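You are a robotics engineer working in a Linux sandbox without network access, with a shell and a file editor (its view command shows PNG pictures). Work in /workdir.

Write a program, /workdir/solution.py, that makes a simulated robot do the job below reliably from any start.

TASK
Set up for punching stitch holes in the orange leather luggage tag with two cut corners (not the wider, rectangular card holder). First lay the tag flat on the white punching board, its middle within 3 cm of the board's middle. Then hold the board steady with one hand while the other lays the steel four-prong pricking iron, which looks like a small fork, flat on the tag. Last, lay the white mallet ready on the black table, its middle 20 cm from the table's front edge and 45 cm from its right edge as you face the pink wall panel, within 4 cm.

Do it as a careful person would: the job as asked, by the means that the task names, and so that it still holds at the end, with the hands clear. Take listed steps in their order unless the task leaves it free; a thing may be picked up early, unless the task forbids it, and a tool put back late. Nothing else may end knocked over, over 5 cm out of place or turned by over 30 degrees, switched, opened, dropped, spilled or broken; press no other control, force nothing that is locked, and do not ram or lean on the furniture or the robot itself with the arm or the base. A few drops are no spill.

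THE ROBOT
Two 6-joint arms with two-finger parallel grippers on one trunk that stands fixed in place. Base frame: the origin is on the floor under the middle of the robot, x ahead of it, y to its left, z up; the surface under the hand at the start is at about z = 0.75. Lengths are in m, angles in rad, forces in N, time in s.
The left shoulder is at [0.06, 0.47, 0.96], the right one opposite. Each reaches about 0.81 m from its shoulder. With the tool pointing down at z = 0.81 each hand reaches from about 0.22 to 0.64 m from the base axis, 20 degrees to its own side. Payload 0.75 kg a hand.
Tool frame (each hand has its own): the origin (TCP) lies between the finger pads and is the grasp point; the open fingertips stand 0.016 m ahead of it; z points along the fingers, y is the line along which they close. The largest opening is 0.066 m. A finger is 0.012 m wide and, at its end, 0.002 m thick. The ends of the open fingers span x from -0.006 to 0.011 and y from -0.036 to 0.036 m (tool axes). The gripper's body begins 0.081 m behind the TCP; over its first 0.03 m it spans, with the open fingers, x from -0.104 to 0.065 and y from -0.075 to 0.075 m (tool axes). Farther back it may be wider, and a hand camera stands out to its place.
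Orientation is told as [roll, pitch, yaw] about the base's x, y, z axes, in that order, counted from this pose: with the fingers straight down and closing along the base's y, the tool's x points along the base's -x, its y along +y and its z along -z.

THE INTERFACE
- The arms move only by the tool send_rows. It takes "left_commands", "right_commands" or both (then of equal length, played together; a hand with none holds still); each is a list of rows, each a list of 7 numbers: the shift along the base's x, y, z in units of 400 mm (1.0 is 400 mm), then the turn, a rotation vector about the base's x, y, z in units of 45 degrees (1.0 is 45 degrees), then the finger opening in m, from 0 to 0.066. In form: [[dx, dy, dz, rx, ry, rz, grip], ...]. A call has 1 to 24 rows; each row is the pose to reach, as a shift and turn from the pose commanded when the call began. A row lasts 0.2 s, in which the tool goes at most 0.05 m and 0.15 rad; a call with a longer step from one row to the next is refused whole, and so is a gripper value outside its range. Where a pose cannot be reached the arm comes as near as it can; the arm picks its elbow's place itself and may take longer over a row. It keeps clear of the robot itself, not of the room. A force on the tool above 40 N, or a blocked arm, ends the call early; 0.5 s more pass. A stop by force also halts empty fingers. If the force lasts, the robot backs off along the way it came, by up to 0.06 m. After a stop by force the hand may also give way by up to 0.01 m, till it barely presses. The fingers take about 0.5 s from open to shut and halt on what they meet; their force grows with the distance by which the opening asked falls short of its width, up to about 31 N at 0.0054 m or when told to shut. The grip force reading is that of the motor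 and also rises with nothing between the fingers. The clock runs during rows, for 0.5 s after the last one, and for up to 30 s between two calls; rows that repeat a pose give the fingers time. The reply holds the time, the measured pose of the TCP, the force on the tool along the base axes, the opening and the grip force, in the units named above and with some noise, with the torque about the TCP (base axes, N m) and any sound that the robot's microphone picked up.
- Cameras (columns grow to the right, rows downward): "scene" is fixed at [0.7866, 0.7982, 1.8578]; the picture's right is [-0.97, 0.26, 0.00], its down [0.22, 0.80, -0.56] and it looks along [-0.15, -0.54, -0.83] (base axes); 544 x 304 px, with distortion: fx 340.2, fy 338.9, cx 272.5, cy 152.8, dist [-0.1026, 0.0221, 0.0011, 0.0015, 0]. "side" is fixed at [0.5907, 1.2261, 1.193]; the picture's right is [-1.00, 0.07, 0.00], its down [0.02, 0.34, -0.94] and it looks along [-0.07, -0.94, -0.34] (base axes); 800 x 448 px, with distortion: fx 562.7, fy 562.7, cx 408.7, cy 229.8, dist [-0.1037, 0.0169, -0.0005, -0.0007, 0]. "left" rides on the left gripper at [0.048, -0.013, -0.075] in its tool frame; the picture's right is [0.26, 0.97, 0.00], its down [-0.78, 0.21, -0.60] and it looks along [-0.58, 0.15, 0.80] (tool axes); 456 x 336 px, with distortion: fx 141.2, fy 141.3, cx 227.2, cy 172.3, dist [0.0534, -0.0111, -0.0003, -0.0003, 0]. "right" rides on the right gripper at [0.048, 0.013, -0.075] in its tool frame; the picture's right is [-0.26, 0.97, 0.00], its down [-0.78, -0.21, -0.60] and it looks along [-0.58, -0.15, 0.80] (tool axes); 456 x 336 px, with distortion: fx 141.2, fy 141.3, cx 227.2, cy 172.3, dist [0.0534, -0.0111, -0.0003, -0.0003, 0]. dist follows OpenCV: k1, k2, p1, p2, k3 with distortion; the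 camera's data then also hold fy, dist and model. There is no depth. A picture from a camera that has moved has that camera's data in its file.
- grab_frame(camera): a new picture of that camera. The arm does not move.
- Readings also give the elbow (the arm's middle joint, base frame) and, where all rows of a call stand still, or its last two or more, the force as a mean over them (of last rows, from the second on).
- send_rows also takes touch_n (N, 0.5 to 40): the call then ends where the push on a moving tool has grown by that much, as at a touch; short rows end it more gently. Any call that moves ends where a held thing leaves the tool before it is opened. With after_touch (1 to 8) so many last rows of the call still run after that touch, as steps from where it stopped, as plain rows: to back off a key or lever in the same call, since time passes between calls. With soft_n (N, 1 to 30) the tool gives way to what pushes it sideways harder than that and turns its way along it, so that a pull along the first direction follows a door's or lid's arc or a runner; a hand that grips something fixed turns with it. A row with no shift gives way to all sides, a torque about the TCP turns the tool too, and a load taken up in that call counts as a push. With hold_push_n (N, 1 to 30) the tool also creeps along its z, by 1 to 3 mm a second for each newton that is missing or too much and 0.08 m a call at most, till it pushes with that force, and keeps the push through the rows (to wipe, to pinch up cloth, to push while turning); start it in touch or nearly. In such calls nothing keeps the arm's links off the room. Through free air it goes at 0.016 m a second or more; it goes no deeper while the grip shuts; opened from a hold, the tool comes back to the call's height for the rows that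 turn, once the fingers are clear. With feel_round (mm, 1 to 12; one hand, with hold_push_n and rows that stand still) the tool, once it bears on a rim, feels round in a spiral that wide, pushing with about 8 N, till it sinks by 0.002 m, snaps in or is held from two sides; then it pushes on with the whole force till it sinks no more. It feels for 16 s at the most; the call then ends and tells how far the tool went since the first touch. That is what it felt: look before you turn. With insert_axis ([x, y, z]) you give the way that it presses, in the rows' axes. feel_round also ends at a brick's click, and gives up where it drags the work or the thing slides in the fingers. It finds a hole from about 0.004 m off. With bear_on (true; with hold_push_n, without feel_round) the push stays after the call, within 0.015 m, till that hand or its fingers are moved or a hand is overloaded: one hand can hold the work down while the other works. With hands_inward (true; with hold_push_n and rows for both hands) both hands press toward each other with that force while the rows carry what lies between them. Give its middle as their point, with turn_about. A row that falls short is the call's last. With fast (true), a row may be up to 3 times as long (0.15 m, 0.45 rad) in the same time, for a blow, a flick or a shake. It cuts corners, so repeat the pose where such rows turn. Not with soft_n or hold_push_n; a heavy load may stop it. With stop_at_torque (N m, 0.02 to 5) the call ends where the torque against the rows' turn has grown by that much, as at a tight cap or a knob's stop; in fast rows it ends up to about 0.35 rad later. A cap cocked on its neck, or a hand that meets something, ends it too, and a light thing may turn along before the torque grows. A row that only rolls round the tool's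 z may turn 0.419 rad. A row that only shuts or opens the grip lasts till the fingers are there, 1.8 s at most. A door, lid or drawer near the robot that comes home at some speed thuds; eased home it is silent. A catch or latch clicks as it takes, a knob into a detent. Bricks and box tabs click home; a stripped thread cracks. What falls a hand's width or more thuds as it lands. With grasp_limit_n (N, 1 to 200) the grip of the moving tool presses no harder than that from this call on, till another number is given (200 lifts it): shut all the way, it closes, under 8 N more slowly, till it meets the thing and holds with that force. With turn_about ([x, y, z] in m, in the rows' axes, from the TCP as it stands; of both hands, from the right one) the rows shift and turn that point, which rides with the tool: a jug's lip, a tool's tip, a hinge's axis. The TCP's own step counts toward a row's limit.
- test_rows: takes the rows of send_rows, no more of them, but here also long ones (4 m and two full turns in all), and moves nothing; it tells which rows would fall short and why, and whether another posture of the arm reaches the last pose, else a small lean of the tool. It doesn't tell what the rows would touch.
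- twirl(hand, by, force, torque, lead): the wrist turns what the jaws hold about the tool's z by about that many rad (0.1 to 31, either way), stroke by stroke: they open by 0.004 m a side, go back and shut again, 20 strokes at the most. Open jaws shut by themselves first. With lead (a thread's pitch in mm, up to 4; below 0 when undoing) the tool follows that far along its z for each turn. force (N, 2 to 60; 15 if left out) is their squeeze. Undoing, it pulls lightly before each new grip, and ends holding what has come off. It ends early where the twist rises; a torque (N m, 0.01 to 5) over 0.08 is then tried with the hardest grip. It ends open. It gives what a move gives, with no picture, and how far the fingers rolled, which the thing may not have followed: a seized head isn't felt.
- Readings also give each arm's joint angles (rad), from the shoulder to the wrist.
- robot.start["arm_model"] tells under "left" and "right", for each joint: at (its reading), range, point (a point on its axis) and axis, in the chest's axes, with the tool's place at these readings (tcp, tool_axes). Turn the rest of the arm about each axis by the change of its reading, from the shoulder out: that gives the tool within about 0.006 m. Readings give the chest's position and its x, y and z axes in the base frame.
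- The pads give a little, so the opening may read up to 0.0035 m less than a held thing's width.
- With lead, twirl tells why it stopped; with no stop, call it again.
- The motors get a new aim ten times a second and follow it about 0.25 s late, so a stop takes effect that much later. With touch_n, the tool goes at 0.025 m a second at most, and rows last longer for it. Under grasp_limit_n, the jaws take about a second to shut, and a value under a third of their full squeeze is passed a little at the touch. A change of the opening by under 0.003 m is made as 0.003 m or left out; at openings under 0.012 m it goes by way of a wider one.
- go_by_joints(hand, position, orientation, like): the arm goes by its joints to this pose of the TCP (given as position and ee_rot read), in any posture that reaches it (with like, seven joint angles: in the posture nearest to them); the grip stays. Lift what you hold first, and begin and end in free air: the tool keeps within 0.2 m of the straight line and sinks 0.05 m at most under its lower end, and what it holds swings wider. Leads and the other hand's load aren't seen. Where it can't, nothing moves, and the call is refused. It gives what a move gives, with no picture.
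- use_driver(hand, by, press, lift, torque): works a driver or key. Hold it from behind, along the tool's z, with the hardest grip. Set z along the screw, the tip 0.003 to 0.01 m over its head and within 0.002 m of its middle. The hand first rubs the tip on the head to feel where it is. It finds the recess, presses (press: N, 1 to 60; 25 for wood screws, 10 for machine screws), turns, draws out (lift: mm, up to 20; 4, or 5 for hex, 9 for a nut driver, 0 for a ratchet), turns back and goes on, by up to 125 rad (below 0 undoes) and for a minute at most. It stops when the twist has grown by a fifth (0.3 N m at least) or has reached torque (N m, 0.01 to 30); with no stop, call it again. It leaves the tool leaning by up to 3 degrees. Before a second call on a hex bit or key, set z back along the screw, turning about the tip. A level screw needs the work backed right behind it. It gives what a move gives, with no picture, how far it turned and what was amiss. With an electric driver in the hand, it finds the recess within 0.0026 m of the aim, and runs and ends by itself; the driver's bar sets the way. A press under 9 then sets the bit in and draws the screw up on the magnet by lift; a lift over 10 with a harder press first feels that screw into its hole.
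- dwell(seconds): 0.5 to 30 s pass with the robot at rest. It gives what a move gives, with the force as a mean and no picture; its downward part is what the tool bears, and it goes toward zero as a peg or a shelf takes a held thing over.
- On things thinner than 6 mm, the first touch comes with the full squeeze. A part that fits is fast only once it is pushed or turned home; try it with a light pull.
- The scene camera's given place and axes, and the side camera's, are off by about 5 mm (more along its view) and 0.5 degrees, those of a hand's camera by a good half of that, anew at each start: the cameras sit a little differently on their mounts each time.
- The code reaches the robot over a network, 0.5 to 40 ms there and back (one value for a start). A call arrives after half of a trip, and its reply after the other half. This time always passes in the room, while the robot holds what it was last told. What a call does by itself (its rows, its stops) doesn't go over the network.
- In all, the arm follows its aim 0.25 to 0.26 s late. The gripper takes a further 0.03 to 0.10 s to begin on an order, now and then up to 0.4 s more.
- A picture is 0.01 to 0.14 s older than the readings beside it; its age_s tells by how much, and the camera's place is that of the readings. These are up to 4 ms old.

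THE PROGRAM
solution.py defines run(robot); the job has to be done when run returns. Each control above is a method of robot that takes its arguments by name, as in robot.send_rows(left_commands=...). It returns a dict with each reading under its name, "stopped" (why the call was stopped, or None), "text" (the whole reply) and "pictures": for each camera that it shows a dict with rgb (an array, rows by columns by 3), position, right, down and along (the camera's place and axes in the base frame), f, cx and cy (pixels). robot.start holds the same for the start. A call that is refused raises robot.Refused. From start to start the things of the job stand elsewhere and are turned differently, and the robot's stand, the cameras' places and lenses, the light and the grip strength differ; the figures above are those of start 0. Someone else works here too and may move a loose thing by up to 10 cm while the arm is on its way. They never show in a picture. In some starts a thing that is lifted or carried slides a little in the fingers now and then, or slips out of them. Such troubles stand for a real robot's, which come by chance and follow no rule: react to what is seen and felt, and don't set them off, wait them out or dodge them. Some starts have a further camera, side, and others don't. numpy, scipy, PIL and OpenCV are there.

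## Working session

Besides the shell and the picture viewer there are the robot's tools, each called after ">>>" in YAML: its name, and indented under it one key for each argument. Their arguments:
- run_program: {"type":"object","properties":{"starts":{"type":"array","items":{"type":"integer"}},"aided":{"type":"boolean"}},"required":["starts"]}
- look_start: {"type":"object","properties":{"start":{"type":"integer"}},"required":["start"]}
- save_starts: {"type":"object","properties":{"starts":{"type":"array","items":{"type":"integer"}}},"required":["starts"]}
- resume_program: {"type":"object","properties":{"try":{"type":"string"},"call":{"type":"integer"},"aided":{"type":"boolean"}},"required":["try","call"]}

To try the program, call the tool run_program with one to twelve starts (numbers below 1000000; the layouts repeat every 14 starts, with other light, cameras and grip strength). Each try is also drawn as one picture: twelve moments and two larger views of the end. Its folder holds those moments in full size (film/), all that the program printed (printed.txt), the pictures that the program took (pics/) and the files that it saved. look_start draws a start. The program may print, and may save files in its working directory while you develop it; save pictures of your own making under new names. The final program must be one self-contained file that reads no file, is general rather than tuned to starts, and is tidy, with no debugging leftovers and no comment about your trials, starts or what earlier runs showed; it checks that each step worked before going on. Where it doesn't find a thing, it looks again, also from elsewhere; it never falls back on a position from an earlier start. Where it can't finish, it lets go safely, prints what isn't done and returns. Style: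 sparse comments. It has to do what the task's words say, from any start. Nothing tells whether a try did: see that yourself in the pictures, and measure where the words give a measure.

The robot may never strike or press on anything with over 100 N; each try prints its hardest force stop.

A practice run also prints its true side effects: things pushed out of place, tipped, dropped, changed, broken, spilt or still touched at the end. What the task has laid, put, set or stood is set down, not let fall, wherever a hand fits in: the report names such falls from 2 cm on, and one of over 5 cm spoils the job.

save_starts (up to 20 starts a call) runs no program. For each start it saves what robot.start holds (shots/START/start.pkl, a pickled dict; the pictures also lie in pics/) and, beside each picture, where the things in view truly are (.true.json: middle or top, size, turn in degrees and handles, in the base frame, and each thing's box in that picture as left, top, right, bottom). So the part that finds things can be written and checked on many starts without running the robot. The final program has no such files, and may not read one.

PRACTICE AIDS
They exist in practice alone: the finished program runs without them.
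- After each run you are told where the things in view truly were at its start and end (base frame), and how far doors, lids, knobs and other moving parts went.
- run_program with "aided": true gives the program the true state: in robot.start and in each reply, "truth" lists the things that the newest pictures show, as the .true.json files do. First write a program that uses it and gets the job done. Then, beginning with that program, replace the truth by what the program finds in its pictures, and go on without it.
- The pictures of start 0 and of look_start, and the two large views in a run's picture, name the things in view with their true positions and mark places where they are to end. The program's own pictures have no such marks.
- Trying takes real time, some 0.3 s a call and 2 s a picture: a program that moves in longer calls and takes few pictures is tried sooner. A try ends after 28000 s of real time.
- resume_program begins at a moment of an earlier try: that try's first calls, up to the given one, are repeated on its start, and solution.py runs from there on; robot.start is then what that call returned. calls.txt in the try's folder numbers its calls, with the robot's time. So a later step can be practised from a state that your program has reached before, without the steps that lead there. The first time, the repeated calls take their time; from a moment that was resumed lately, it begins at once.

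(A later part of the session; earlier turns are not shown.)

```bash
cd /workdir; cat dev/build.sh; wc -l dev/p*.py; cat dev/p1.py
```

```text
#!/bin/bash
# build.sh        -> solution.py with recorder;  build.sh final -> clean solution.py
cd /workdir
if [ "$1" = final ]; then cat dev/p1.py dev/p2.py dev/p3.py dev/p4.py | grep -vE '^\s*dbg(_[a-z]+)?\(' > solution.py
else cat dev/p1.py dev/p2.py dev/p3.py dev/p4.py $1 dev/rec.py > solution.py; fi
python3 -m py_compile solution.py && rm -rf __pycache__
  486 dev/p1.py
  156 dev/p2.py
  233 dev/p3.py
  354 dev/p4.py
 1229 total
"""Set up a leather tag, a pricking iron and a mallet for punching stitch holes."""
from collections import namedtuple

import cv2
import numpy as np
from scipy.ndimage import map_coordinates
from scipy.spatial.distance import cdist
from scipy.spatial.transform import Rotation

TABLE_Z = 0.75
OPEN = 0.066
TIP = 0.016                                     # from the grasp point to the fingertips
HOVER = 0.07
RELAY_COST = 1.2
UP = np.array([0.0, 0.0, 1.0])
TOOL_DOWN = np.diag([-1.0, 1.0, -1.0])
SHELF_LOW = np.array([-0.30, -0.60, 0.778])     # the plate that carries the arms
SHELF_HIGH = np.array([0.18, 0.60, 0.836])


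class Trouble(Exception):
    """A step cannot be finished."""


# ---------------------------------------------------------------- geometry

def rot(axis, angle):
    """Rotation matrices about the x, y or z axis (0, 1, 2); angle may be an array."""
    m = np.zeros(np.shape(angle) + (3, 3))
    i, j = (axis + 1) % 3, (axis + 2) % 3
    m[..., axis, axis] = 1
    m[..., i, i] = m[..., j, j] = np.cos(angle)
    m[..., j, i] = np.sin(angle)
    m[..., i, j] = -m[..., j, i]
    return m


def rot_vec(v):
    return cv2.Rodrigues(np.asarray(v, float))[0]


def wrap(a, period=2 * np.pi):
    return (a + period / 2) % period - period / 2


def heading(a):
    return np.stack([np.cos(a), np.sin(a)], -1)


def turn(points, a):
    return np.asarray(points) @ rot(2, a)[:2, :2].T


def to_world(place, points):
    """Points of a thing in the base frame; with several places, one set of points for each."""
    return np.asarray(points) @ np.swapaxes(rot(2, place[..., 2])[..., :2, :2], -1, -2) + place[..., None, :2]


def to_local(place, points):
    return turn(np.asarray(points) - place[:2], -place[2])


def at_height(points, z):
    return np.concatenate([points, np.broadcast_to(z, points.shape[:-1])[..., None]], -1)


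def norm(v):
    return np.linalg.norm(v, axis=-1)


def box_distance(offsets, half_size):
    d = np.abs(offsets) - half_size
    return norm(np.maximum(d, 0)) + np.minimum(d.max(-1), 0)


def combinations(*values):
    return np.stack(np.meshgrid(*values, indexing="ij"), -1).reshape(-1, len(values))


def tool_axes(pose):
    """A pose is x, y, z, roll, pitch and yaw of the grasp point."""
    return rot(2, pose[..., 5]) @ rot(1, pose[..., 4]) @ rot(0, pose[..., 3]) @ TOOL_DOWN


class Chain:
    """One arm as waist, shoulder, elbow and a three-joint wrist."""

    def __init__(self, model, chest):
        points = np.array(model["point"])
        self.shoulder = points[1] + chest
        self.upper = np.linalg.norm(points[3] - points[1])
        self.fore = np.linalg.norm(points[5] - points[3])
        self.hand = np.linalg.norm(np.array(model["tcp"]) - points[5])

    def joints(self, position, axes):
        w = position - self.hand * axes[..., 2] - self.shoulder
        a, b = self.upper, self.fore
        elbow = np.arccos(np.clip((norm(w) ** 2 - a * a - b * b) / (2 * a * b), -1, 1))
        lift = np.arctan2(norm(w[..., :2]), w[..., 2]) - np.arctan2(b * np.sin(elbow), a + b * np.cos(elbow))
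        waist = np.arctan2(w[..., 1], w[..., 0])
        m = rot(1, -lift - elbow) @ rot(2, -waist) @ axes
        return np.stack([waist, lift, elbow, np.arctan2(m[..., 1, 2], m[..., 0, 2]),
                         np.arccos(np.clip(m[..., 2, 2], -1, 1)), np.arctan2(m[..., 2, 1], -m[..., 2, 0])], -1)

    def joints_at(self, pose):
        return self.joints(pose[..., :3], tool_axes(pose))

    def forward(self, q):
        """Tool position and axes, then each joint's axis and a point on it."""
        upper = rot(2, q[..., 0]) @ rot(1, q[..., 1])
        fore = upper @ rot(1, q[..., 2])
        rolled = fore @ rot(2, q[..., 3])
        axes = rolled @ rot(1, q[..., 4]) @ rot(2, q[..., 5])
        elbow = self.shoulder + self.upper * upper[..., 2]
        wrist = elbow + self.fore * fore[..., 2]
        return (wrist + self.hand * axes[..., 2], axes,
                [UP, upper[..., 1], upper[..., 1], fore[..., 2], rolled[..., 1], axes[..., 2]],
                [self.shoulder, self.shoulder, elbow, wrist, wrist, wrist])

    def pose(self, q):
        position, axes = self.forward(q)[:2]
        return np.concatenate([position, Rotation.from_matrix(axes @ TOOL_DOWN).as_euler("xyz")], -1)


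# ---------------------------------------------------------------- things

class Shape:
    """A thing's outline, symmetric about its x axis; sizes are given in mm.

    A place is the x, y and yaw of its middle. Boxes (x, half length, half width) cover it as an obstacle.
    It is pinched across its x axis, at one of the offsets, the first of which is its point of balance.
    """

    def __init__(self, name, half, top, rim, step, channel, period=np.pi,
                 boxes=(), offsets=(), width=(0, 0), opening=0, squeeze=0):
        half = np.array(half, float) / 1000
        self.name, self.channel, self.period, self.squeeze = name, channel, period, squeeze
        self.top, self.rim, self.opening = top / 1000, rim / 1000, opening / 1000
        self.offsets, self.width = np.array(offsets) / 1000, np.array(width) / 1000
        self.corners = np.vstack([half, half[::-1] * [1, -1]])
        self.half_size = np.abs(half).max(0)
        self.boxes = np.array(boxes) / 1000 if boxes else np.array([[0, *self.half_size]])
        points, normals = [], []
        for a, b in zip(self.corners, np.roll(self.corners, -1, 0)):
            length = norm(b - a)
            n = int(round(1000 * length / step))
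            for i in range(n):
                points.append(a + (b - a) * (i + 0.5) / n)
                normals.append(np.array([b[1] - a[1], a[0] - b[0]]) / length)
        self.points, self.normals = np.array(points), np.array(normals)
        self.thirds = np.array_split(np.argsort(self.points[:, 0]), 3)

    def distance(self, place, points):
        """How far points of the plane lie outside the thing."""
        local = to_local(place, points)
        return np.min([box_distance(local - [x, 0], half) for x, *half in self.boxes], 0)


TABLE = Shape("table", [(440, 610), (-440, 610)], 0, 0, 20, "dark")
BOARD = Shape("board", [(100, 75), (-100, 75)], 11.5, 11, 12, "white")
TAG = Shape("tag", [(47.5, 10), (32.5, 25), (-47.5, 25)], 2.8, 2.5, 6, "orange",
            offsets=(0, -10, 10, -22, 22), width=(44, 54), opening=66, squeeze=12)
IRON = Shape("pricking iron", [(52.5, 3.7), (-20, 3.7), (-29, 7), (-51, 7)], 5, 3.5, 4.5, "white",
             offsets=(0, -9, 9, -18, 18), width=(3, 16), opening=26, squeeze=25)
MALLET = Shape("mallet", [(72, 4), (60, 5.2), (30, 5.6), (20, 4.6), (-20, 6.2), (-55, 4.4), (-55, 25), (-72.5, 25)],
               17, 7.5, 7, "white", 2 * np.pi, boxes=[(8, 64, 6), (-64, 9, 25.5)],
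               offsets=(-27, -35, -18, -6, 12), width=(5, 15), opening=32, squeeze=30)


# ---------------------------------------------------------------- seeing

class Camera:
    """A camera and the estimated errors of its mount and of the arm that carries it."""

    def __init__(self, name, picture, chain=None, position=np.zeros(3), axes=np.eye(3)):
        self.name, self.chain = name, chain
        self.mount = axes.T @ (np.array(picture["position"]) - position)
        self.mount_axes = axes.T @ picture_axes(picture)
        if chain:
            self.sigma = np.r_[np.radians([1.2, 1.2, 1.5, 3, 1.5, 3]), [0.003] * 3, [0.005] * 3, 0.7]
        else:
            self.sigma = np.r_[[1e-6] * 6, [0.006] * 3, [0.009] * 3, 0.5]
        self.error = np.zeros(13)       # joint offsets, mount shift, mount turn, edge bias in pixels
        self.fits = 0


def picture_axes(picture):
    u, _, vt = np.linalg.svd(np.array([picture["right"], picture["down"], picture["along"]], float).T)
    return u @ vt


class View:
    """One picture, with the pose of its camera as corrected so far."""

    PLAY = np.radians([0.15, 0.2, 0.25, 0.5, 0.4, 0.5])     # joint error from one posture to the next

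    def __init__(self, camera, picture, gap=OPEN):
        self.camera, self.gap = camera, gap
        self.focal = np.array([picture["f"], picture.get("fy", picture["f"])])
        self.centre = np.array([picture["cx"], picture["cy"]])
        self.dist = np.array(picture.get("dist", np.zeros(5)), float)
        rgb = cv2.GaussianBlur(np.asarray(picture["rgb"], np.float32), (0, 0), 0.5)
        self.channels = {"white": rgb.min(-1), "orange": rgb[..., 0] - rgb[..., 2], "dark": -rgb.max(-1)}
        self.size = np.array(rgb.shape[1::-1])
        self.play = np.zeros(6)
        self.free = np.ones(rgb.shape[:2], np.uint8)
        if camera.chain:
            axes = picture_axes(picture) @ camera.mount_axes.T
            self.q = camera.chain.joints(np.array(picture["position"]) - axes @ camera.mount, axes)
            self.mask_fingers()
        self.update()

    def mask_fingers(self):
        outline = np.array([(-0.007, -0.001, 0.017), (0.009, -0.001, 0.017), (0.009, 0.004, 0.017),
                            (-0.007, 0.004, 0.017), (-0.018, -0.001, -0.050), (0.018, -0.001, -0.050),
                            (0.019, 0.040, -0.045), (0.019, 0.045, -0.065), (-0.020, 0.045, -0.075),
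                            (-0.018, -0.001, -0.080)])
        self.position, self.axes = self.camera.mount, self.camera.mount_axes
        for side in (-1, 1):
            pixels = self.project((outline + [0, self.gap / 2, 0]) * [1, side, 1])[0]
            cv2.fillConvexPoly(self.free, cv2.convexHull(pixels.astype(np.int32)), 0)
        self.free = cv2.erode(self.free, np.ones((5, 5), np.uint8))
        self.free[-40:] = 0

    def update(self):
        camera = self.camera
        tool, axes = np.zeros(3), np.eye(3)
        if camera.chain:
            tool, axes, self.joint_axes, self.joint_points = camera.chain.forward(
                self.q + camera.error[:6] + self.play)
        self.tool, self.tool_axes = tool, axes
        self.position = tool + axes @ (camera.mount + camera.error[6:9])
        self.axes = axes @ rot_vec(camera.error[9:12]) @ camera.mount_axes

    def project(self, points):
        local = (points - self.position) @ self.axes
        depth = np.maximum(local[..., 2], 1e-4)
        x, y = local[..., 0] / depth, local[..., 1] / depth
        r2 = x * x + y * y
        ahead = r2 < (4.0 if self.camera.chain else 1.5)
        r2 = np.minimum(r2, 4.0)
        k1, k2, p1, p2, k3 = self.dist
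        gain = 1 + r2 * (k1 + r2 * (k2 + r2 * k3))
        x, y = np.clip(x, -20, 20), np.clip(y, -20, 20)
        bent = np.stack([x * gain + 2 * p1 * x * y + p2 * (r2 + 2 * x * x),
                         y * gain + p1 * (r2 + 2 * y * y) + 2 * p2 * x * y], -1)
        return bent * self.focal + self.centre, ahead

    def sample(self, channel, points):
        """The channel's values at points of the room, and which of those are in sight."""
        pixels, seen = self.project(points)
        seen &= ((pixels > 1) & (pixels < self.size - 2)).all(-1)
        pixels = np.clip(pixels, 0, self.size - 1)
        seen &= self.free[pixels[..., 1].astype(int), pixels[..., 0].astype(int)] > 0
        for z in (SHELF_LOW[2], SHELF_HIGH[2]):
            share = (z - points[..., 2:]) / (self.position[2] - points[..., 2:])
            cross = points[..., :2] + share * (self.position[:2] - points[..., :2])
            seen &= ~((cross > SHELF_LOW[:2]) & (cross < SHELF_HIGH[:2] + 0.004)).all(-1)
        return map_coordinates(self.channels[channel], [pixels[..., 1], pixels[..., 0]], order=1), seen

    def pixel_size(self, points, normals):
        """Metres along each normal that shift an edge by one pixel."""
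        here = self.project(points)[0]
        across = self.project(points + 0.001 * at_height(normals, 0.0))[0] - here
        along = self.project(points + 0.001 * at_height(turn(normals, np.pi / 2), 0.0))[0] - here
        area = np.abs(across[:, 0] * along[:, 1] - across[:, 1] * along[:, 0])
        return np.clip(0.001 * np.linalg.norm(along, axis=1) / (area + 1e-9), 1e-4, 0.03)


class Sighting:
    """The edge points of one thing in one view."""

    def __init__(self, view, shape, place, floor):
        self.view, self.shape, self.floor = view, shape, floor
        self.place = np.array(place, float)

    def find_edges(self, reach):
        view, shape = self.view, self.shape
        normals = turn(shape.normals, self.place[2])
        points = at_height(to_world(self.place, shape.points), self.floor + shape.rim)
        scale = view.pixel_size(points, normals)
        steps = np.arange(-reach - 1, reach + 1.01, 0.5)
        lines = points[:, None] + at_height(normals * scale[:, None], 0.0)[:, None] * steps[:, None]
        values, seen = view.sample(shape.channel, lines)
        seen = seen[:, np.abs(steps) <= 2.5].all(1)
        drop = values[:, :-4] - values[:, 4:]
        steps = steps[2:-2]
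        best = np.argmax(drop * (1 - 0.3 * np.abs(steps) / reach), 1)
        peak = drop[np.arange(len(best)), best]
        weight = np.maximum(drop - 0.6 * peak[:, None], 0) * (np.abs(steps - steps[best][:, None]) <= 1.5)
        shift = weight @ steps / (weight.sum(1) + 1e-9)
        keep = seen & (peak > max(12.0, 0.2 * np.percentile(peak[seen], 75) if seen.any() else 0))
        self.in_sight = seen
        self.index, self.scale, self.contrast = np.flatnonzero(keep), scale[keep], peak[keep]
        edge = (points + at_height(normals * (scale * shift)[:, None], 0.0))[keep]
        self.rays = (edge - view.position) @ view.axes
        # Where a side face shows, the edge lies somewhere between the face's top and foot.
        slant = np.maximum(((view.position - edge)[:, :2] * normals[keep]).sum(1), 0) / (view.position[2] - self.floor)
        face = shape.rim * (slant > 0) if shape is BOARD else np.zeros(len(edge))
        self.height = self.floor + shape.rim - 0.4 * face
        self.sigma = np.sqrt((0.6 * self.scale) ** 2 + (0.6 * face * slant) ** 2 + 0.0005 ** 2)

    def residuals(self, place):
        """Misfits across the outline, with their slopes by the thing's place and by the camera's errors."""
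        view, shape = self.view, self.shape
        rays = self.rays @ view.axes.T
        hit = view.position + rays * ((self.height - view.position[2]) / rays[:, 2])[:, None]
        normals = turn(shape.normals[self.index], place[2])
        misfit = ((hit[:, :2] - to_world(place, shape.points[self.index])) * normals).sum(1)
        arm = hit[:, :2] - place[:2]
        by_place = -np.c_[normals, arm[:, 0] * normals[:, 1] - arm[:, 1] * normals[:, 0]]
        slope = np.c_[normals, -(rays[:, :2] * normals).sum(1) / rays[:, 2]]
        by_camera = np.zeros((len(hit), 13))
        if view.camera.chain:
            by_camera[:, :6] = (np.cross(view.joint_axes, hit[:, None] - np.array(view.joint_points)) * slope[:, None]).sum(-1)
        by_camera[:, 6:9] = slope @ view.tool_axes
        by_camera[:, 9:12] = np.cross(hit - view.position, slope) @ view.tool_axes
        if shape is BOARD:
            by_camera[:, 12] = -self.scale
            misfit = misfit - view.camera.error[12] * self.scale
        return misfit / self.sigma, by_place / self.sigma[:, None], by_camera / self.sigma[:, None]

    def refine(self):
        """Fit the outline to the edges, letting the camera's pose give a little; tells whether they bear it out."""
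        view = self.view
        rough = self.shape is BOARD and view.camera.chain and view.camera.fits < 3
        give = np.r_[0.05, 0.05, 0.3, view.camera.sigma[:6] if rough else [1e-4] * 6]
        saved = view.play.copy()
        fitting = np.zeros(len(self.shape.points))
        for reach in (7, 4, 3) if rough else (4, 2):
            self.find_edges(reach)
            if len(self.index) < 8:
                break
            for _ in range(3):
                r, by_place, by_camera = self.residuals(self.place)
                jac = np.c_[by_place, by_camera[:, :6]]
                w = 1 / (1 + (r / reach) ** 2)
                step = np.linalg.solve(jac.T * w @ jac + np.diag(give ** -2),
                                       -jac.T @ (w * r) - np.r_[0, 0, 0, view.play - saved] / give ** 2)
                self.place += step[:3]
                view.play += step[3:]
                view.update()
        else:
            fitting[self.index] = np.abs(self.residuals(self.place)[0]) < 2.2
        view.play = saved
        view.update()
        if not fitting.any():
            return False
        self.visible, self.grain = self.in_sight.mean(), np.median(self.scale)
        self.support = fitting.sum() / self.in_sight.sum()
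        self.score = fitting[self.index] @ (self.contrast / (self.contrast + 20)) / self.in_sight.sum()
        return (self.support >= 0.7 and self.score > 0.4
                and all(fitting[part].sum() >= 0.5 * self.in_sight[part].sum() - 1 for part in self.shape.thirds))

    def stands_alone(self):
        """Whether a slim thing ends where its outline does, rather than being part of a longer one."""
        end = self.shape.half_size[0]
        along = np.r_[np.linspace(-0.7, 0.7, 8) * end, end + [0.008, 0.012, 0.016], -end - [0.008, 0.012, 0.016]]
        points = to_world(self.place, combinations(along, [-0.013, 0, 0.013])).reshape(-1, 3, 2)
        values, seen = self.view.sample(self.shape.channel, at_height(points, self.floor + self.shape.rim))
        around = np.median(values[:8, ::2])
        above = (values[:, 1] - around) * seen[:, 1]
        return max(above[8:11].min(), above[11:].min()) < 0.5 * np.percentile(above[:8], 60)


def ground_grid(centre, reach, cell):
    ticks = np.arange(-int(reach / cell), int(reach / cell) + 1) * cell
    return np.stack(np.meshgrid(ticks, ticks, indexing="ij"), -1) + centre


def edge_field(image, blur):
    """Vectors that point from high values to low ones, nearly of unit length at clear edges."""
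    slope = np.stack(np.gradient(cv2.GaussianBlur(image, (0, 0), blur)), -1)
    return -slope / (norm(slope)[..., None] + 8)


def match_outline(field, seen, shape, cell, cells, yaws, least):
    """For each yaw and grid cell, how well the edges agree with the outline's normals."""
    gx, gy = (field * seen[..., None]).astype(np.float32).reshape(-1, 2).T.copy()
    scores = np.empty((len(yaws), len(cells)), np.float32)
    for k, yaw in enumerate(yaws):
        index = cells[:, None] + np.rint(turn(shape.points, yaw) / cell).astype(int) @ [len(seen), 1]
        normals = turn(shape.normals, yaw).astype(np.float32)
        count = np.maximum(seen.ravel()[index].sum(1), least * len(normals))
        scores[k] = (gx[index] @ normals[:, 0] + gy[index] @ normals[:, 1]) / count
    return scores


def candidates(view, shape, floor, centre, radius, least):
    """Places within radius of centre where the picture's edges agree best with the outline."""
    cell = 0.004 if shape is BOARD else 0.002
    grid = ground_grid(centre, radius + norm(shape.half_size) + 3 * cell, cell)
    points = at_height(grid, floor + shape.rim)
    image, seen = view.sample(shape.channel, points)
    sight = view.position - points
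    seen &= sight[..., 2] > 0.35 * norm(sight)
    likely = norm(grid - centre) <= radius
    if shape is BOARD:
        likely &= cv2.blur(1.0 * (image > 100), (31, 31)) > 0.3
    elif shape is TAG:
        likely &= cv2.blur(1.0 * (image > 45), (15, 15)) > 0.4
    else:
        likely &= seen & (cv2.morphologyEx(image, cv2.MORPH_TOPHAT, np.ones((11, 11), np.uint8)) > 25)
    if shape in (BOARD, TAG):
        likely[::2] = likely[:, ::2] = False
    cells = np.flatnonzero(likely)
    if not len(cells):
        return []
    yaws = np.arange(0, np.pi if shape is BOARD else 2 * np.pi, np.radians(4))
    scores = match_outline(edge_field(image, 0.8), seen, shape, cell, cells, yaws, least)
    spots = grid.reshape(-1, 2)[cells]
    found, enough = [], max(0.2, 0.55 * scores.max())
    while len(found) < 8 and scores.max() > enough:
        k, i = np.unravel_index(scores.argmax(), scores.shape)
        found.append(np.r_[spots[i], yaws[k]])
        scores[np.ix_(np.abs(wrap(yaws - yaws[k], len(yaws) * yaws[1])) < 0.4, norm(spots - spots[i]) < 0.02)] = 0
    return found


def detect(view, shape, floor, rest, centre, radius, least):
    """Sightings of a thing near the given floor; rest tells the height at which it would lie at a place."""
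    for place in candidates(view, shape, floor, centre, radius, least):
        height = floor
        for _ in range(2):
            rise = rest(place) - height
            place[:2] += (view.position[:2] - place[:2]) * rise / (view.position[2] - height)
            height += rise
        sighting = Sighting(view, shape, place, height)
        if sighting.refine() and sighting.visible >= least and (shape is not IRON or sighting.stands_alone()):
            yield sighting


def find_table(views, board):
    """The table's place, from the edges that the views show together, or None."""
    cell = 0.005
    centre = board[:2] + [0.2, 0.0]
    grid = ground_grid(centre, 1.1, cell)
    points = at_height(grid, TABLE_Z)
    field, weights = 0.0, 1e-9
    for view in views:
        image, seen = view.sample(TABLE.channel, points)
        sight = points - view.position
        edges = edge_field(image, 1.0)
        precision = np.minimum(-sight[..., 2] / norm(sight) ** 2, 1.5)
        weight = precision ** 2 * (cv2.erode(seen.astype(np.uint8), np.ones((3, 3), np.uint8)) > 0)
        # An edge that faces the camera is the foot of the table's side, not its top.
        weight *= (edges * sight[..., :2]).sum(-1) > -0.3 * norm(sight[..., :2])
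        field, weights = field + edges * weight[..., None], weights + weight
    field, seen = field / weights[..., None], weights > 0.04
    cells = np.flatnonzero((np.abs(grid - centre) < 0.24).all(-1))
    yaws = np.radians(np.arange(-8, 8.1, 1))
    scores = match_outline(field, seen, TABLE, cell, cells, yaws, 1.0)
    k, i = np.unravel_index(scores.argmax(), scores.shape)
    place = np.r_[grid.reshape(-1, 2)[cells[i]], yaws[k]]
    rows, columns = (np.rint((to_world(place, TABLE.points) - grid[0, 0]) / cell).astype(int)).T
    agree = seen[rows, columns] & ((field[rows, columns] * turn(TABLE.normals, place[2])).sum(1) > 0.25)
    dbg("table", place, [agree[TABLE.normals @ n > 0.5].sum() for n in ([-1, 0], [1, 0], [0, -1], [0, 1])])
    return place if (agree @ np.abs(TABLE.normals)).min() >= 12 else None


def adjust(sightings, board):
    """Fit the board's place and the errors of cameras and arms to all sightings of the board."""
    blocks = {id(board): (board, np.full(3, np.inf))}
    for s in sightings:
        blocks[id(s.view.camera.error)] = (s.view.camera.error, s.view.camera.sigma)
        blocks[id(s.view.play)] = (s.view.play, View.PLAY)
    ends = np.cumsum([len(value) for value, _ in blocks.values()])
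    slots = {key: np.arange(end - len(blocks[key][0]), end) for key, end in zip(blocks, ends)}
    stiffness = np.concatenate([sigma for _, sigma in blocks.values()]) ** -2.0
    for _ in range(4):
        normal = np.diag(stiffness + 100.0)
        gradient = stiffness * np.concatenate([value for value, _ in blocks.values()])
        for s in sightings:
            half_turns = np.round((s.place[2] - board[2]) / np.pi)
            r, by_place, by_camera = s.residuals(board + [0, 0, np.pi * half_turns])
            jac = np.c_[by_place, by_camera, by_camera[:, :6]]
            # Neighbouring edge points share their errors, so they count less than singly.
            w = 0.3 / (1 + (r / max(2.0, 2 * np.median(np.abs(r)))) ** 2)
            index = np.r_[slots[id(board)], slots[id(s.view.camera.error)], slots[id(s.view.play)]]
            normal[np.ix_(index, index)] += jac.T * w @ jac
            gradient[index] += jac.T @ (w * r)
        step = np.linalg.solve(normal, -gradient)
        for key, (value, _) in blocks.items():
            value += step[slots[key]]
        for s in sightings:
            s.view.update()
```

```bash
cd /workdir; cat dev/p2.py dev/p3.py
```

```text
# ---------------------------------------------------------------- moving

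class Arm:
    """One arm. Poses are true ones; the readings are corrected by the camera's joint offsets."""

    # Spheres (x, y, z, radius) in tool axes; a finger's y counts from its pad.
    FINGER = np.array([(0, 0.000, 0.011, 0.005), (0, 0.004, -0.006, 0.011), (0, 0.011, -0.026, 0.019),
                       (0, 0.017, -0.047, 0.025), (0, 0.019, -0.075, 0.026)])
    BODY = np.array([(0, 0.03, -0.085, 0.025), (0, -0.03, -0.085, 0.025), (0.05, 0.012, -0.081, 0.017),
                     (0.05, -0.012, -0.081, 0.017), (-0.012, 0, -0.125, 0.045), (-0.085, 0, -0.118, 0.035),
                     (0, 0, -0.165, 0.042), (0, 0, -0.2, 0.04)])
    LOW = np.array([-1.6, -0.6, 0.50, -1.7, 0.3, -2.9])
    HIGH = np.array([1.6, 1.33, 2.65, 1.7, 2.1, 2.9])
    SLACK = np.array([0, 0.04, 0, 0, 0, 0])     # what the shoulder loses to friction when it reverses

    def __init__(self, robot, name):
        start = robot.start
        self.robot, self.name = robot, name
        self.side = 1 if name == "left" else -1
        self.chain = Chain(start["arm_model"][name], np.array(start["chest position"]))
        self.take(start)
        self.camera = Camera(name, start["pictures"][name], self.chain, self.reading[:3], tool_axes(self.reading))
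        self.opening = OPEN
        self.home = self.chain.joints_at(np.array([0.34, 0.41 * self.side, 0.99, 0, 0, 0]))
        self.other = None

    def take(self, reply):
        self.reading = np.r_[reply[self.name + "_position"], reply[self.name + "_ee_rot"]]
        self.gap = reply[self.name + "_finger_gap"]
        self.stopped = reply["stopped"]
        dbg_force(self, reply)

    @property
    def joints(self):
        return self.chain.joints_at(self.reading) + self.camera.error[:6]

    @property
    def pose(self):
        return self.chain.pose(self.joints)

    def spheres(self, q, opening):
        """Centres and radii of spheres that cover the fingers, the hand and the forearm."""
        position, axes, _, points = self.chain.forward(q)
        finger = self.FINGER + [0, opening / 2, 0, 0]
        hand = np.vstack([finger, finger * [1, -1, 1, 1], self.BODY])
        centres = position[..., None, :] + hand[:, :3] @ np.swapaxes(axes, -1, -2)
        share = np.array([0.15, 0.3, 0.5, 0.75])[:, None]
        forearm = points[3][..., None, :] * (1 - share) + points[2][..., None, :] * share
        return np.concatenate([centres, forearm], -2), np.r_[hand[:, 3], [0.038] * 4]

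    def apart(self, q, others):
        """For each posture, the least distance from the other arm in any of its given postures."""
        centres, radii = self.spheres(q, OPEN)
        theirs, their_radii = self.other.spheres(np.atleast_2d(others), OPEN)
        gaps = cdist(centres.reshape(-1, 3), theirs.reshape(-1, 3)) - np.tile(their_radii, len(theirs))
        return (gaps.min(1).reshape(centres.shape[:-1]) - radii).min(-1)

    def strain(self, q):
        """A cost that grows toward the joints' limits."""
        margin = np.minimum(q - self.LOW, self.HIGH - q)
        cost = (np.maximum(1 - margin / [0.2, 0.1, 0.55, 0.3, 0.3, 0.35], 0) ** 3) @ [1, 1, 4, 1, 1, 1]
        return np.where(margin.min(-1) > 0, cost, np.inf)

    def send(self, q_path, opening=None, **options):
        """Play a path of joint values. Rows count from where the hand is, so its lag carries over."""
        if opening is not None:
            self.opening = opening
        poses = self.chain.pose(np.asarray(q_path) - self.camera.error[:6])
        origin = self.reading
        for first in range(0, len(poses), 24):
            part = poses[first:first + 24]
            turns = Rotation.from_matrix(tool_axes(part) @ tool_axes(origin).T).as_rotvec()
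            rows = np.c_[(part[:, :3] - origin[:3]) / 0.4, turns / (np.pi / 4), [self.opening] * len(part)]
            self.take(self.robot.send_rows(**{self.name + "_commands": rows.tolist()}, **options))
            if self.stopped:
                dbg("STOPPED", self.name, self.stopped)
                return False
            origin = part[-1]
        return True

    def play(self, q_path, step=0.035, **options):
        """Follow a finely drawn path, easing in and out, at up to step metres a row."""
        q_path = np.vstack([self.joints, q_path])
        position, axes = self.chain.forward(q_path)[:2]
        turns = Rotation.from_matrix(axes[1:] @ np.swapaxes(axes[:-1], 1, 2)).magnitude()
        rows = np.r_[0, np.cumsum(np.maximum(norm(np.diff(position, axis=0)) / step,
                                             turns / min(0.13, 6 * step)) + 1e-9)]
        pace = np.ones(int(np.ceil(rows[-1])))
        if len(pace) > 2:
            pace = np.r_[1 / 3, 2 / 3, pace[2:], 2 / 3, 1 / 3]
        marks = np.cumsum(pace) / pace.sum() * rows[-1]
        return self.send(np.stack([np.interp(marks, rows, joint) for joint in q_path.T], -1), **options)

    def line(self, target):
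        start = self.pose
        change = np.r_[target[:5] - start[:5], wrap(target[5] - start[5])]
        return self.chain.joints_at(start + np.linspace(0, 1, 12)[:, None] * change)

    def slide(self, target, step=0.02, **options):
        return self.play(self.line(target), step, **options)

    def set_opening(self, opening, **options):
        return self.send([self.joints] * 3, opening, **options)

    def lower(self, target):
        """Go down to a pose; friction makes the hand fall short, so the rest is sent again."""
        for _ in range(3):
            if self.pose[2] < target[2] + 0.004:
                break
            self.slide(target, 0.015)

    def touch_down(self, target):
        """Go down until the hand stalls, pressing lightly. Tells how far above the target it stands."""
        for height in (0.02, 0.009):
            self.lower(raised(target, height))
        dbg("  before touch", self.name, np.r_[(self.pose - target)[:3], wrap(self.pose - target)[3:]] * 1e3)
        way, lost = self.pose[2] - target[2] + 0.0005, 0.0
        for _ in range(8):
            before = self.pose[2]
            self.slide(raised(self.pose, -way), 0.004)
            lost = max(lost + way - (before - self.pose[2]), 0)
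            dbg("  press", (self.pose - target)[:3] * 1e3, lost * 1e3, self.force)
            if self.stopped or lost > 0.002:
                break
            way = 0.002
        if lost > 0.0035 and not self.stopped:
            self.slide(raised(self.pose, lost - 0.002), 0.004)
        return self.pose[2] - target[2]

    def rise(self, target):
        """Leave a surface, taking up the shoulder's slack first so that the fingers do not drag."""
        return self.play(self.line(target) - self.SLACK, 0.012)


def raised(pose, height):
    return pose + np.multiply.outer(height, [0, 0, 1, 0, 0, 0])


def hovering(pose, height):
    """Above a pose, and drawn back from it if the hand leans forward, so that its camera sees the spot."""
    pose = raised(pose, height)
    pose[..., :2] += heading(pose[..., 5]) * height * np.minimum(pose[..., 4:5], 0)
    return pose


def grip_poses(place, floor, grip):
    """Poses that pinch a thing with the fingertips on the floor. A grip is offset, half turn and lean."""
    offset, flip, lean = np.moveaxis(grip, -1, 0)
    yaw = place[..., 2] + flip
    corner = 0.006 * np.clip(lean / 0.25, -1, 1)
    ahead = corner * np.cos(lean) - TIP * np.sin(lean)
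    xy = place[..., :2] + offset[..., None] * heading(place[..., 2]) - ahead[..., None] * heading(yaw)
    z = floor + TIP * np.cos(lean) + corner * np.sin(lean)
    return np.stack(np.broadcast_arrays(xy[..., 0], xy[..., 1], z, 0.0, lean, yaw), -1)


# ---------------------------------------------------------------- planning

Move = namedtuple("Move", "arm grip goal final")


class Scene:
    """Where the things lie, and which ways to move them keep clear of everything."""

    def __init__(self, arms):
        self.arms = arms
        self.place, self.floor = {}, {}
        self.table = None
        self.doubt = 0.0        # grows with each miss, so that the next plan differs
        self.random = np.random.default_rng(0)

    def top(self, shape):
        return self.floor[shape] + shape.top

    def bases(self, shape):
        """The flat things that a thing may lie on."""
        return [base for base in {BOARD: [], TAG: [BOARD]}.get(shape, [BOARD, TAG]) if base in self.place]

    def ground(self, shape, points, margin=0.0):
        height = np.full(points.shape[:-1], TABLE_Z)
        for base in self.bases(shape):
            height = np.maximum(height, self.top(base) * (base.distance(self.place[base], points) < margin))
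        return height

    def rest(self, shape, place):
        """The height of a thing's underside at its middle; it slants if only a part lies on the board."""
        middle = self.ground(shape, place[:2])
        return max(middle, (middle + self.ground(shape, to_world(place, shape.points), -0.004).max()) / 2)

    def clearance(self, arm, q, opening, held=None):
        """The least distance from the shelf, the table and the things; the fingers may touch flat ones."""
        centres, radii = arm.spheres(q, opening)
        body = 2 * len(arm.FINGER)
        gaps = [box_distance(centres - (SHELF_LOW + SHELF_HIGH) / 2, (SHELF_HIGH - SHELF_LOW) / 2) - radii - 0.006,
                (centres[..., 2] - radii - TABLE_Z - 0.012)[..., body:]]
        for shape, place in self.place.items():
            local = at_height(to_local(place, centres[..., :2]), centres[..., 2] - self.floor[shape])
            for x, *half in shape.boxes[1:] if shape is held else shape.boxes:
                gap = box_distance(local - [x, 0, 0], [*half, shape.top]) - radii
                gaps.append(gap[..., body:] - 0.006 if shape in (BOARD, TAG) else gap)
        return np.concatenate(gaps, -1).min(-1)

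    def pose_costs(self, arm, poses, opening, held=None):
        """Costs of reaching poses from above."""
        q = arm.chain.joints_at(poses)
        cost = arm.strain(q)
        ok = cost < np.inf
        gap = self.clearance(arm, q[ok], opening, held)
        above = arm.chain.joints_at(hovering(poses[ok], HOVER))
        gap = np.minimum(gap, self.clearance(arm, above, OPEN))
        cost[ok] += np.where(gap > 0, 2 * np.maximum(1 - gap / 0.012, 0) ** 2, np.inf) + 0.2 * arm.strain(above)
        return cost

    def grips(self, shape):
        grips = combinations(shape.offsets, [0, np.pi], np.linspace(-0.75, 0.75, 11))
        cost = 0.4 * ((grips[:, 0] - shape.offsets[0]) / 0.012) ** 2 + 1.5 * grips[:, 2] ** 2 + 4 * grips[:, 2] ** 6
        return grips, cost + self.doubt * self.random.random(len(grips))

    def pick_poses(self, shape, grips):
        """The poses for grips where the thing lies, and how far above its underside the fingertips stop."""
        across = np.linspace(-0.5, 0.5, 9) * (shape.opening + 0.004)
        sweep = to_world(self.place[shape], np.stack(np.broadcast_arrays(grips[:, :1], across), -1).reshape(-1, 2))
        sweep = sweep.reshape(len(grips), -1, 2)
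        floor = self.ground(shape, sweep, 0.005).max(-1)
        underside = np.maximum(self.floor[shape], self.ground(shape, sweep[:, 4]))
        return grip_poses(self.place[shape], floor, grips), floor - underside

    def pick_costs(self, arm, shape, grips):
        poses, shortfall = self.pick_poses(shape, grips)
        cost = self.pose_costs(arm, poses, shape.opening, shape) + 2 * (np.maximum(shortfall, 0) / shape.rim) ** 2
        return np.where(shortfall < shape.rim, cost, np.inf)

    def put_costs(self, arm, shape, grips, goals):
        """Costs by goal and grip. A goal is a place, its floor and its own cost."""
        poses = grip_poses(goals[:, None, :3], goals[:, None, 3], grips)
        return self.pose_costs(arm, poses, shape.opening, shape) + goals[:, None, 4]

    def on_table(self, shape, places, cost):
        """Goals for those of the places where a thing lies free on the table."""
        outline = to_world(places, shape.points)
        gaps = [-TABLE.distance(self.table, outline), outline[..., 0] - SHELF_HIGH[0] - 0.01]
        gaps += [other.distance(place, outline) for other, place in self.place.items() if other is not shape]
        gap = np.min(gaps, (0, 2))
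        cost = cost + 2 * np.maximum(1 - gap / 0.03, 0) ** 2
        return np.c_[places, np.full(len(places), TABLE_Z), cost][gap > 0.01]

    def mallet_spot(self):
        return to_world(self.table, [[0.20, 0.45] - TABLE.half_size])[0]

    def iron_goals(self, tag, floor):
        shift, flip, skew = combinations([0, -0.01, 0.01], [0, np.pi], np.linspace(-0.4, 0.4, 5)).T
        xy = tag[:2] + shift[:, None] * heading(tag[2])
        return np.c_[xy, tag[2] + flip + skew, np.full(len(xy), floor), (shift / 0.012) ** 2 + (skew / 0.35) ** 2]

    def goals(self, shape):
        if shape is IRON:
            return self.iron_goals(self.place[TAG], self.top(TAG))
        steps = combinations([0, -1, 1], [0, -1, 1], np.arange(24) * np.pi / 12)
        cost = 0.6 * norm(steps[:, :2]) ** 2
        if shape is MALLET:
            return self.on_table(MALLET, steps * [0.01, 0.01, 1] + [*self.mallet_spot(), 0], cost)
        places = steps * [0.008, 0.008, 1] + self.place[BOARD]
        cost += 0.3 * np.sin(steps[:, 2]) ** 2
        if IRON in self.place:
            # The tag's turn decides how the hand must stand that brings the iron.
            grips, grip_cost = self.grips(IRON)
            later = np.array([np.c_[places + [0, 0, flip], np.tile([self.top(BOARD) + TAG.top, 0], (len(places), 1))]
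                              for flip in (0, np.pi)])
            totals = [grip_cost + self.pick_costs(arm, IRON, grips) + self.put_costs(arm, IRON, grips, goals)
                      for arm in self.arms for goals in later]
            cost += np.minimum(np.min(totals, (0, 2)), 5)
        return np.c_[places, np.full(len(places), self.top(BOARD)), cost]

    def carry_path(self, shape, move):
        """Poses that carry a thing low over the table, round the tag where they can, or None."""
        start, arm = self.place[shape], move.arm
        share = np.linspace(0, 1, 25)[:, None]
        swing = wrap(move.goal[2] - start[2])
        best, least = None, np.inf
        for yaw, bow in combinations([swing, swing - 2 * np.pi * np.sign(swing)], [0, -0.05, 0.05, -0.1, 0.1]):
            places = start + share * [*(move.goal[:2] - start[:2]), yaw] + np.sin(np.pi * share) * [bow, 0, 0]
            places[:, 0] += np.maximum(SHELF_HIGH[0] + 0.015 - to_world(places, shape.corners)[..., 0].min(1), 0)
            outline = to_world(places, shape.points)
            over = {other: other.distance(place, outline).min(1) < 0.02
                    for other, place in self.place.items() if other is not shape}
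            height = max([move.goal[3], self.floor[shape]] + [self.top(other) for other in over if over[other].any()])
            poses = grip_poses(places, height + 0.016, move.grip)
            q = arm.chain.joints_at(poses)
            if np.abs(np.diff(q, axis=0)).max() > 1 or self.clearance(arm, q, shape.opening, shape).min() < 0:
                continue
            cost = arm.strain(q).max() + 3 * abs(bow) + 0.1 * abs(yaw)
            cost += 3 * over[TAG].mean() if shape is MALLET else 0
            if cost < least:
                best, least = poses, cost
        return best

    def best_move(self, shape, options, goals, final):
        """The cheapest move with a clear path. Options hold an arm, its grips, and costs by goal and grip."""
        costs = np.array([cost for _, _, cost in options])
        for index in np.argsort(costs, axis=None)[:60]:
            k, goal, grip = np.unravel_index(index, costs.shape)
            move = Move(options[k][0], options[k][1][grip], goals[goal], final)
            if costs.flat[index] < np.inf and self.carry_path(shape, move) is not None:
                return costs.flat[index], move
        return np.inf, None

    def leg_costs(self, arm, shape, grips, goals):
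        """As put_costs, with a little for the turn on the way."""
        roll = [arm.chain.joints_at(grip_poses(place, TABLE_Z, grips))[..., 5]
                for place in (self.place[shape], goals[:, None, :3])]
        return self.put_costs(arm, shape, grips, goals) + 0.06 * (roll[1] - roll[0]) ** 2

    def plan(self, shape):
        """A move to the thing's goal, or to a spot on the way where a hand can take it anew."""
        goals = self.goals(shape)
        if not len(goals):
            raise Trouble("the %s's place is not free" % shape.name)
        grips, grip_cost = self.grips(shape)
        picks = [grip_cost + self.pick_costs(arm, shape, grips) for arm in self.arms]
        options = [(arm, grips, pick + self.leg_costs(arm, shape, grips, goals)) for arm, pick in zip(self.arms, picks)]
        cost, move = self.best_move(shape, options, goals, True)
        cost -= goals[:, 4].min()
        dbg("direct", shape.name, cost)
        if cost > np.min(picks) + RELAY_COST:
            front = self.table[0] - TABLE.half_size[0]
            places = combinations(front + np.arange(0.04, 0.27, 0.025), np.arange(-0.24, 0.25, 0.025),
                                  np.arange(18) * np.pi / 9)
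            spots = self.on_table(shape, places, 0.0)
            puts = [self.put_costs(arm, shape, grips, spots) for arm in self.arms]
            onward = np.min([put + grip_cost + self.put_costs(arm, shape, grips, goals).min(0)
                             for arm, put in zip(self.arms, puts)], (0, 2)) - goals[:, 4].min()
            options = [(arm, grips, pick + put + onward[:, None]) for arm, pick, put in zip(self.arms, picks, puts)]
            relay_cost, relay = self.best_move(shape, options, spots, False)
            dbg("relay", relay_cost)
            if relay_cost + RELAY_COST < cost:
                move = relay
        return move

    def holding_pose(self, arm, busy):
        """A pose with shut fingers on the board's rim that leaves room for the other arm's postures."""
        spots = [(x, y) for x in (-0.078, -0.04, 0, 0.04, 0.078) for y in (-0.054, 0, 0.054)]
        spots = to_world(self.place[BOARD], spots)
        free = TAG.distance(self.place[TAG], spots)
        turns = combinations(np.linspace(-0.5, 0.5, 5), np.linspace(-0.7, 0.7, 7), np.arange(12) * np.pi / 6)
        spot, turned = combinations(np.flatnonzero(free > 0.02), np.arange(len(turns))).T
        poses = np.c_[at_height(spots[spot], self.top(BOARD) + 0.002), turns[turned]]
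        axes = tool_axes(poses)
        poses[:, :3] -= TIP * axes[..., 2]
        cost = self.pose_costs(arm, poses, 0.0) + 2 * np.arccos(-axes[:, 2, 2]) ** 2
        cost += np.maximum(1 - free[spot] / 0.04, 0) + self.doubt * self.random.random(len(cost))
        ok = cost < np.inf
        gap = np.minimum(*[arm.apart(arm.chain.joints_at(raised(poses[ok], z)), busy) for z in (0, HOVER)])
        cost[ok] += np.where(gap > 0.01, 5 * np.maximum(1 - gap / 0.07, 0) ** 2, np.inf)
        dbg("hold", cost.min(), poses[cost.argmin()], gap[cost[ok].argmin()] if ok.any() else None)
        return poses[cost.argmin()] if cost.min() < np.inf else None

    def viewpoints(self, arm, points):
        """Postures from which the hand's camera sees all the points past the fingers, the nearest first."""
        low, high = np.array([[-0.2, -0.08, 0.13, -0.4, -0.6, -np.pi], [0.15, 0.3, 0.28, 0.4, 0.3, np.pi]])
        poses = self.random.uniform(low, high, (4000, 6)) * [1, arm.side, 1, 1, 1, 1]
        poses[:, :3] += [*points.mean(0), TABLE_Z]
        axes = tool_axes(poses)
        sight = at_height(points, TABLE_Z) - (poses[:, :3] + axes @ arm.camera.mount)[:, None]
        across, down, along = np.moveaxis(sight @ (axes @ arm.camera.mount_axes), -1, 0)
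        q = arm.chain.joints_at(poses)
        ok = ((np.abs(across) < 1.25 * along) & (down > -1.1 * along) & (down < -0.25 * along)).all(1)
        ok &= (arm.strain(q) < 0.9) & (self.clearance(arm, q, OPEN) > 0.04)
        ok &= arm.apart(q, arm.other.home) > 0.05
        return q[ok][np.argsort((norm(sight) ** 2 / -sight[..., 2]).max(1)[ok])]

    def way(self, arm, goal):
        """A joint path through free air, arched as far as needed."""
        share = np.linspace(0, 1, 40)[:, None]
        best, most = None, -np.inf
        for arch in (0, 0.1, 0.2, 0.35, 0.5):
            q = arm.joints + share * (goal - arm.joints)
            q[:, 1:2] -= arch * np.sin(np.pi * share) ** 0.7
            low = arm.chain.forward(q)[0][:, 2] - TABLE_Z - 0.04
            gap = np.min([self.clearance(arm, q, OPEN), arm.apart(q, arm.other.joints) - 0.01, low], 0)
            # Near its ends a path need not be clearer than they are.
            spare = (gap - np.minimum(0.04, np.minimum(gap[0] + 0.1 * share[:, 0],
                                                       gap[-1] + 0.1 * (1 - share[:, 0])))).min()
            if spare > most:
                best, most = q, spare
            if spare > -0.003:
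                break
        return best
```

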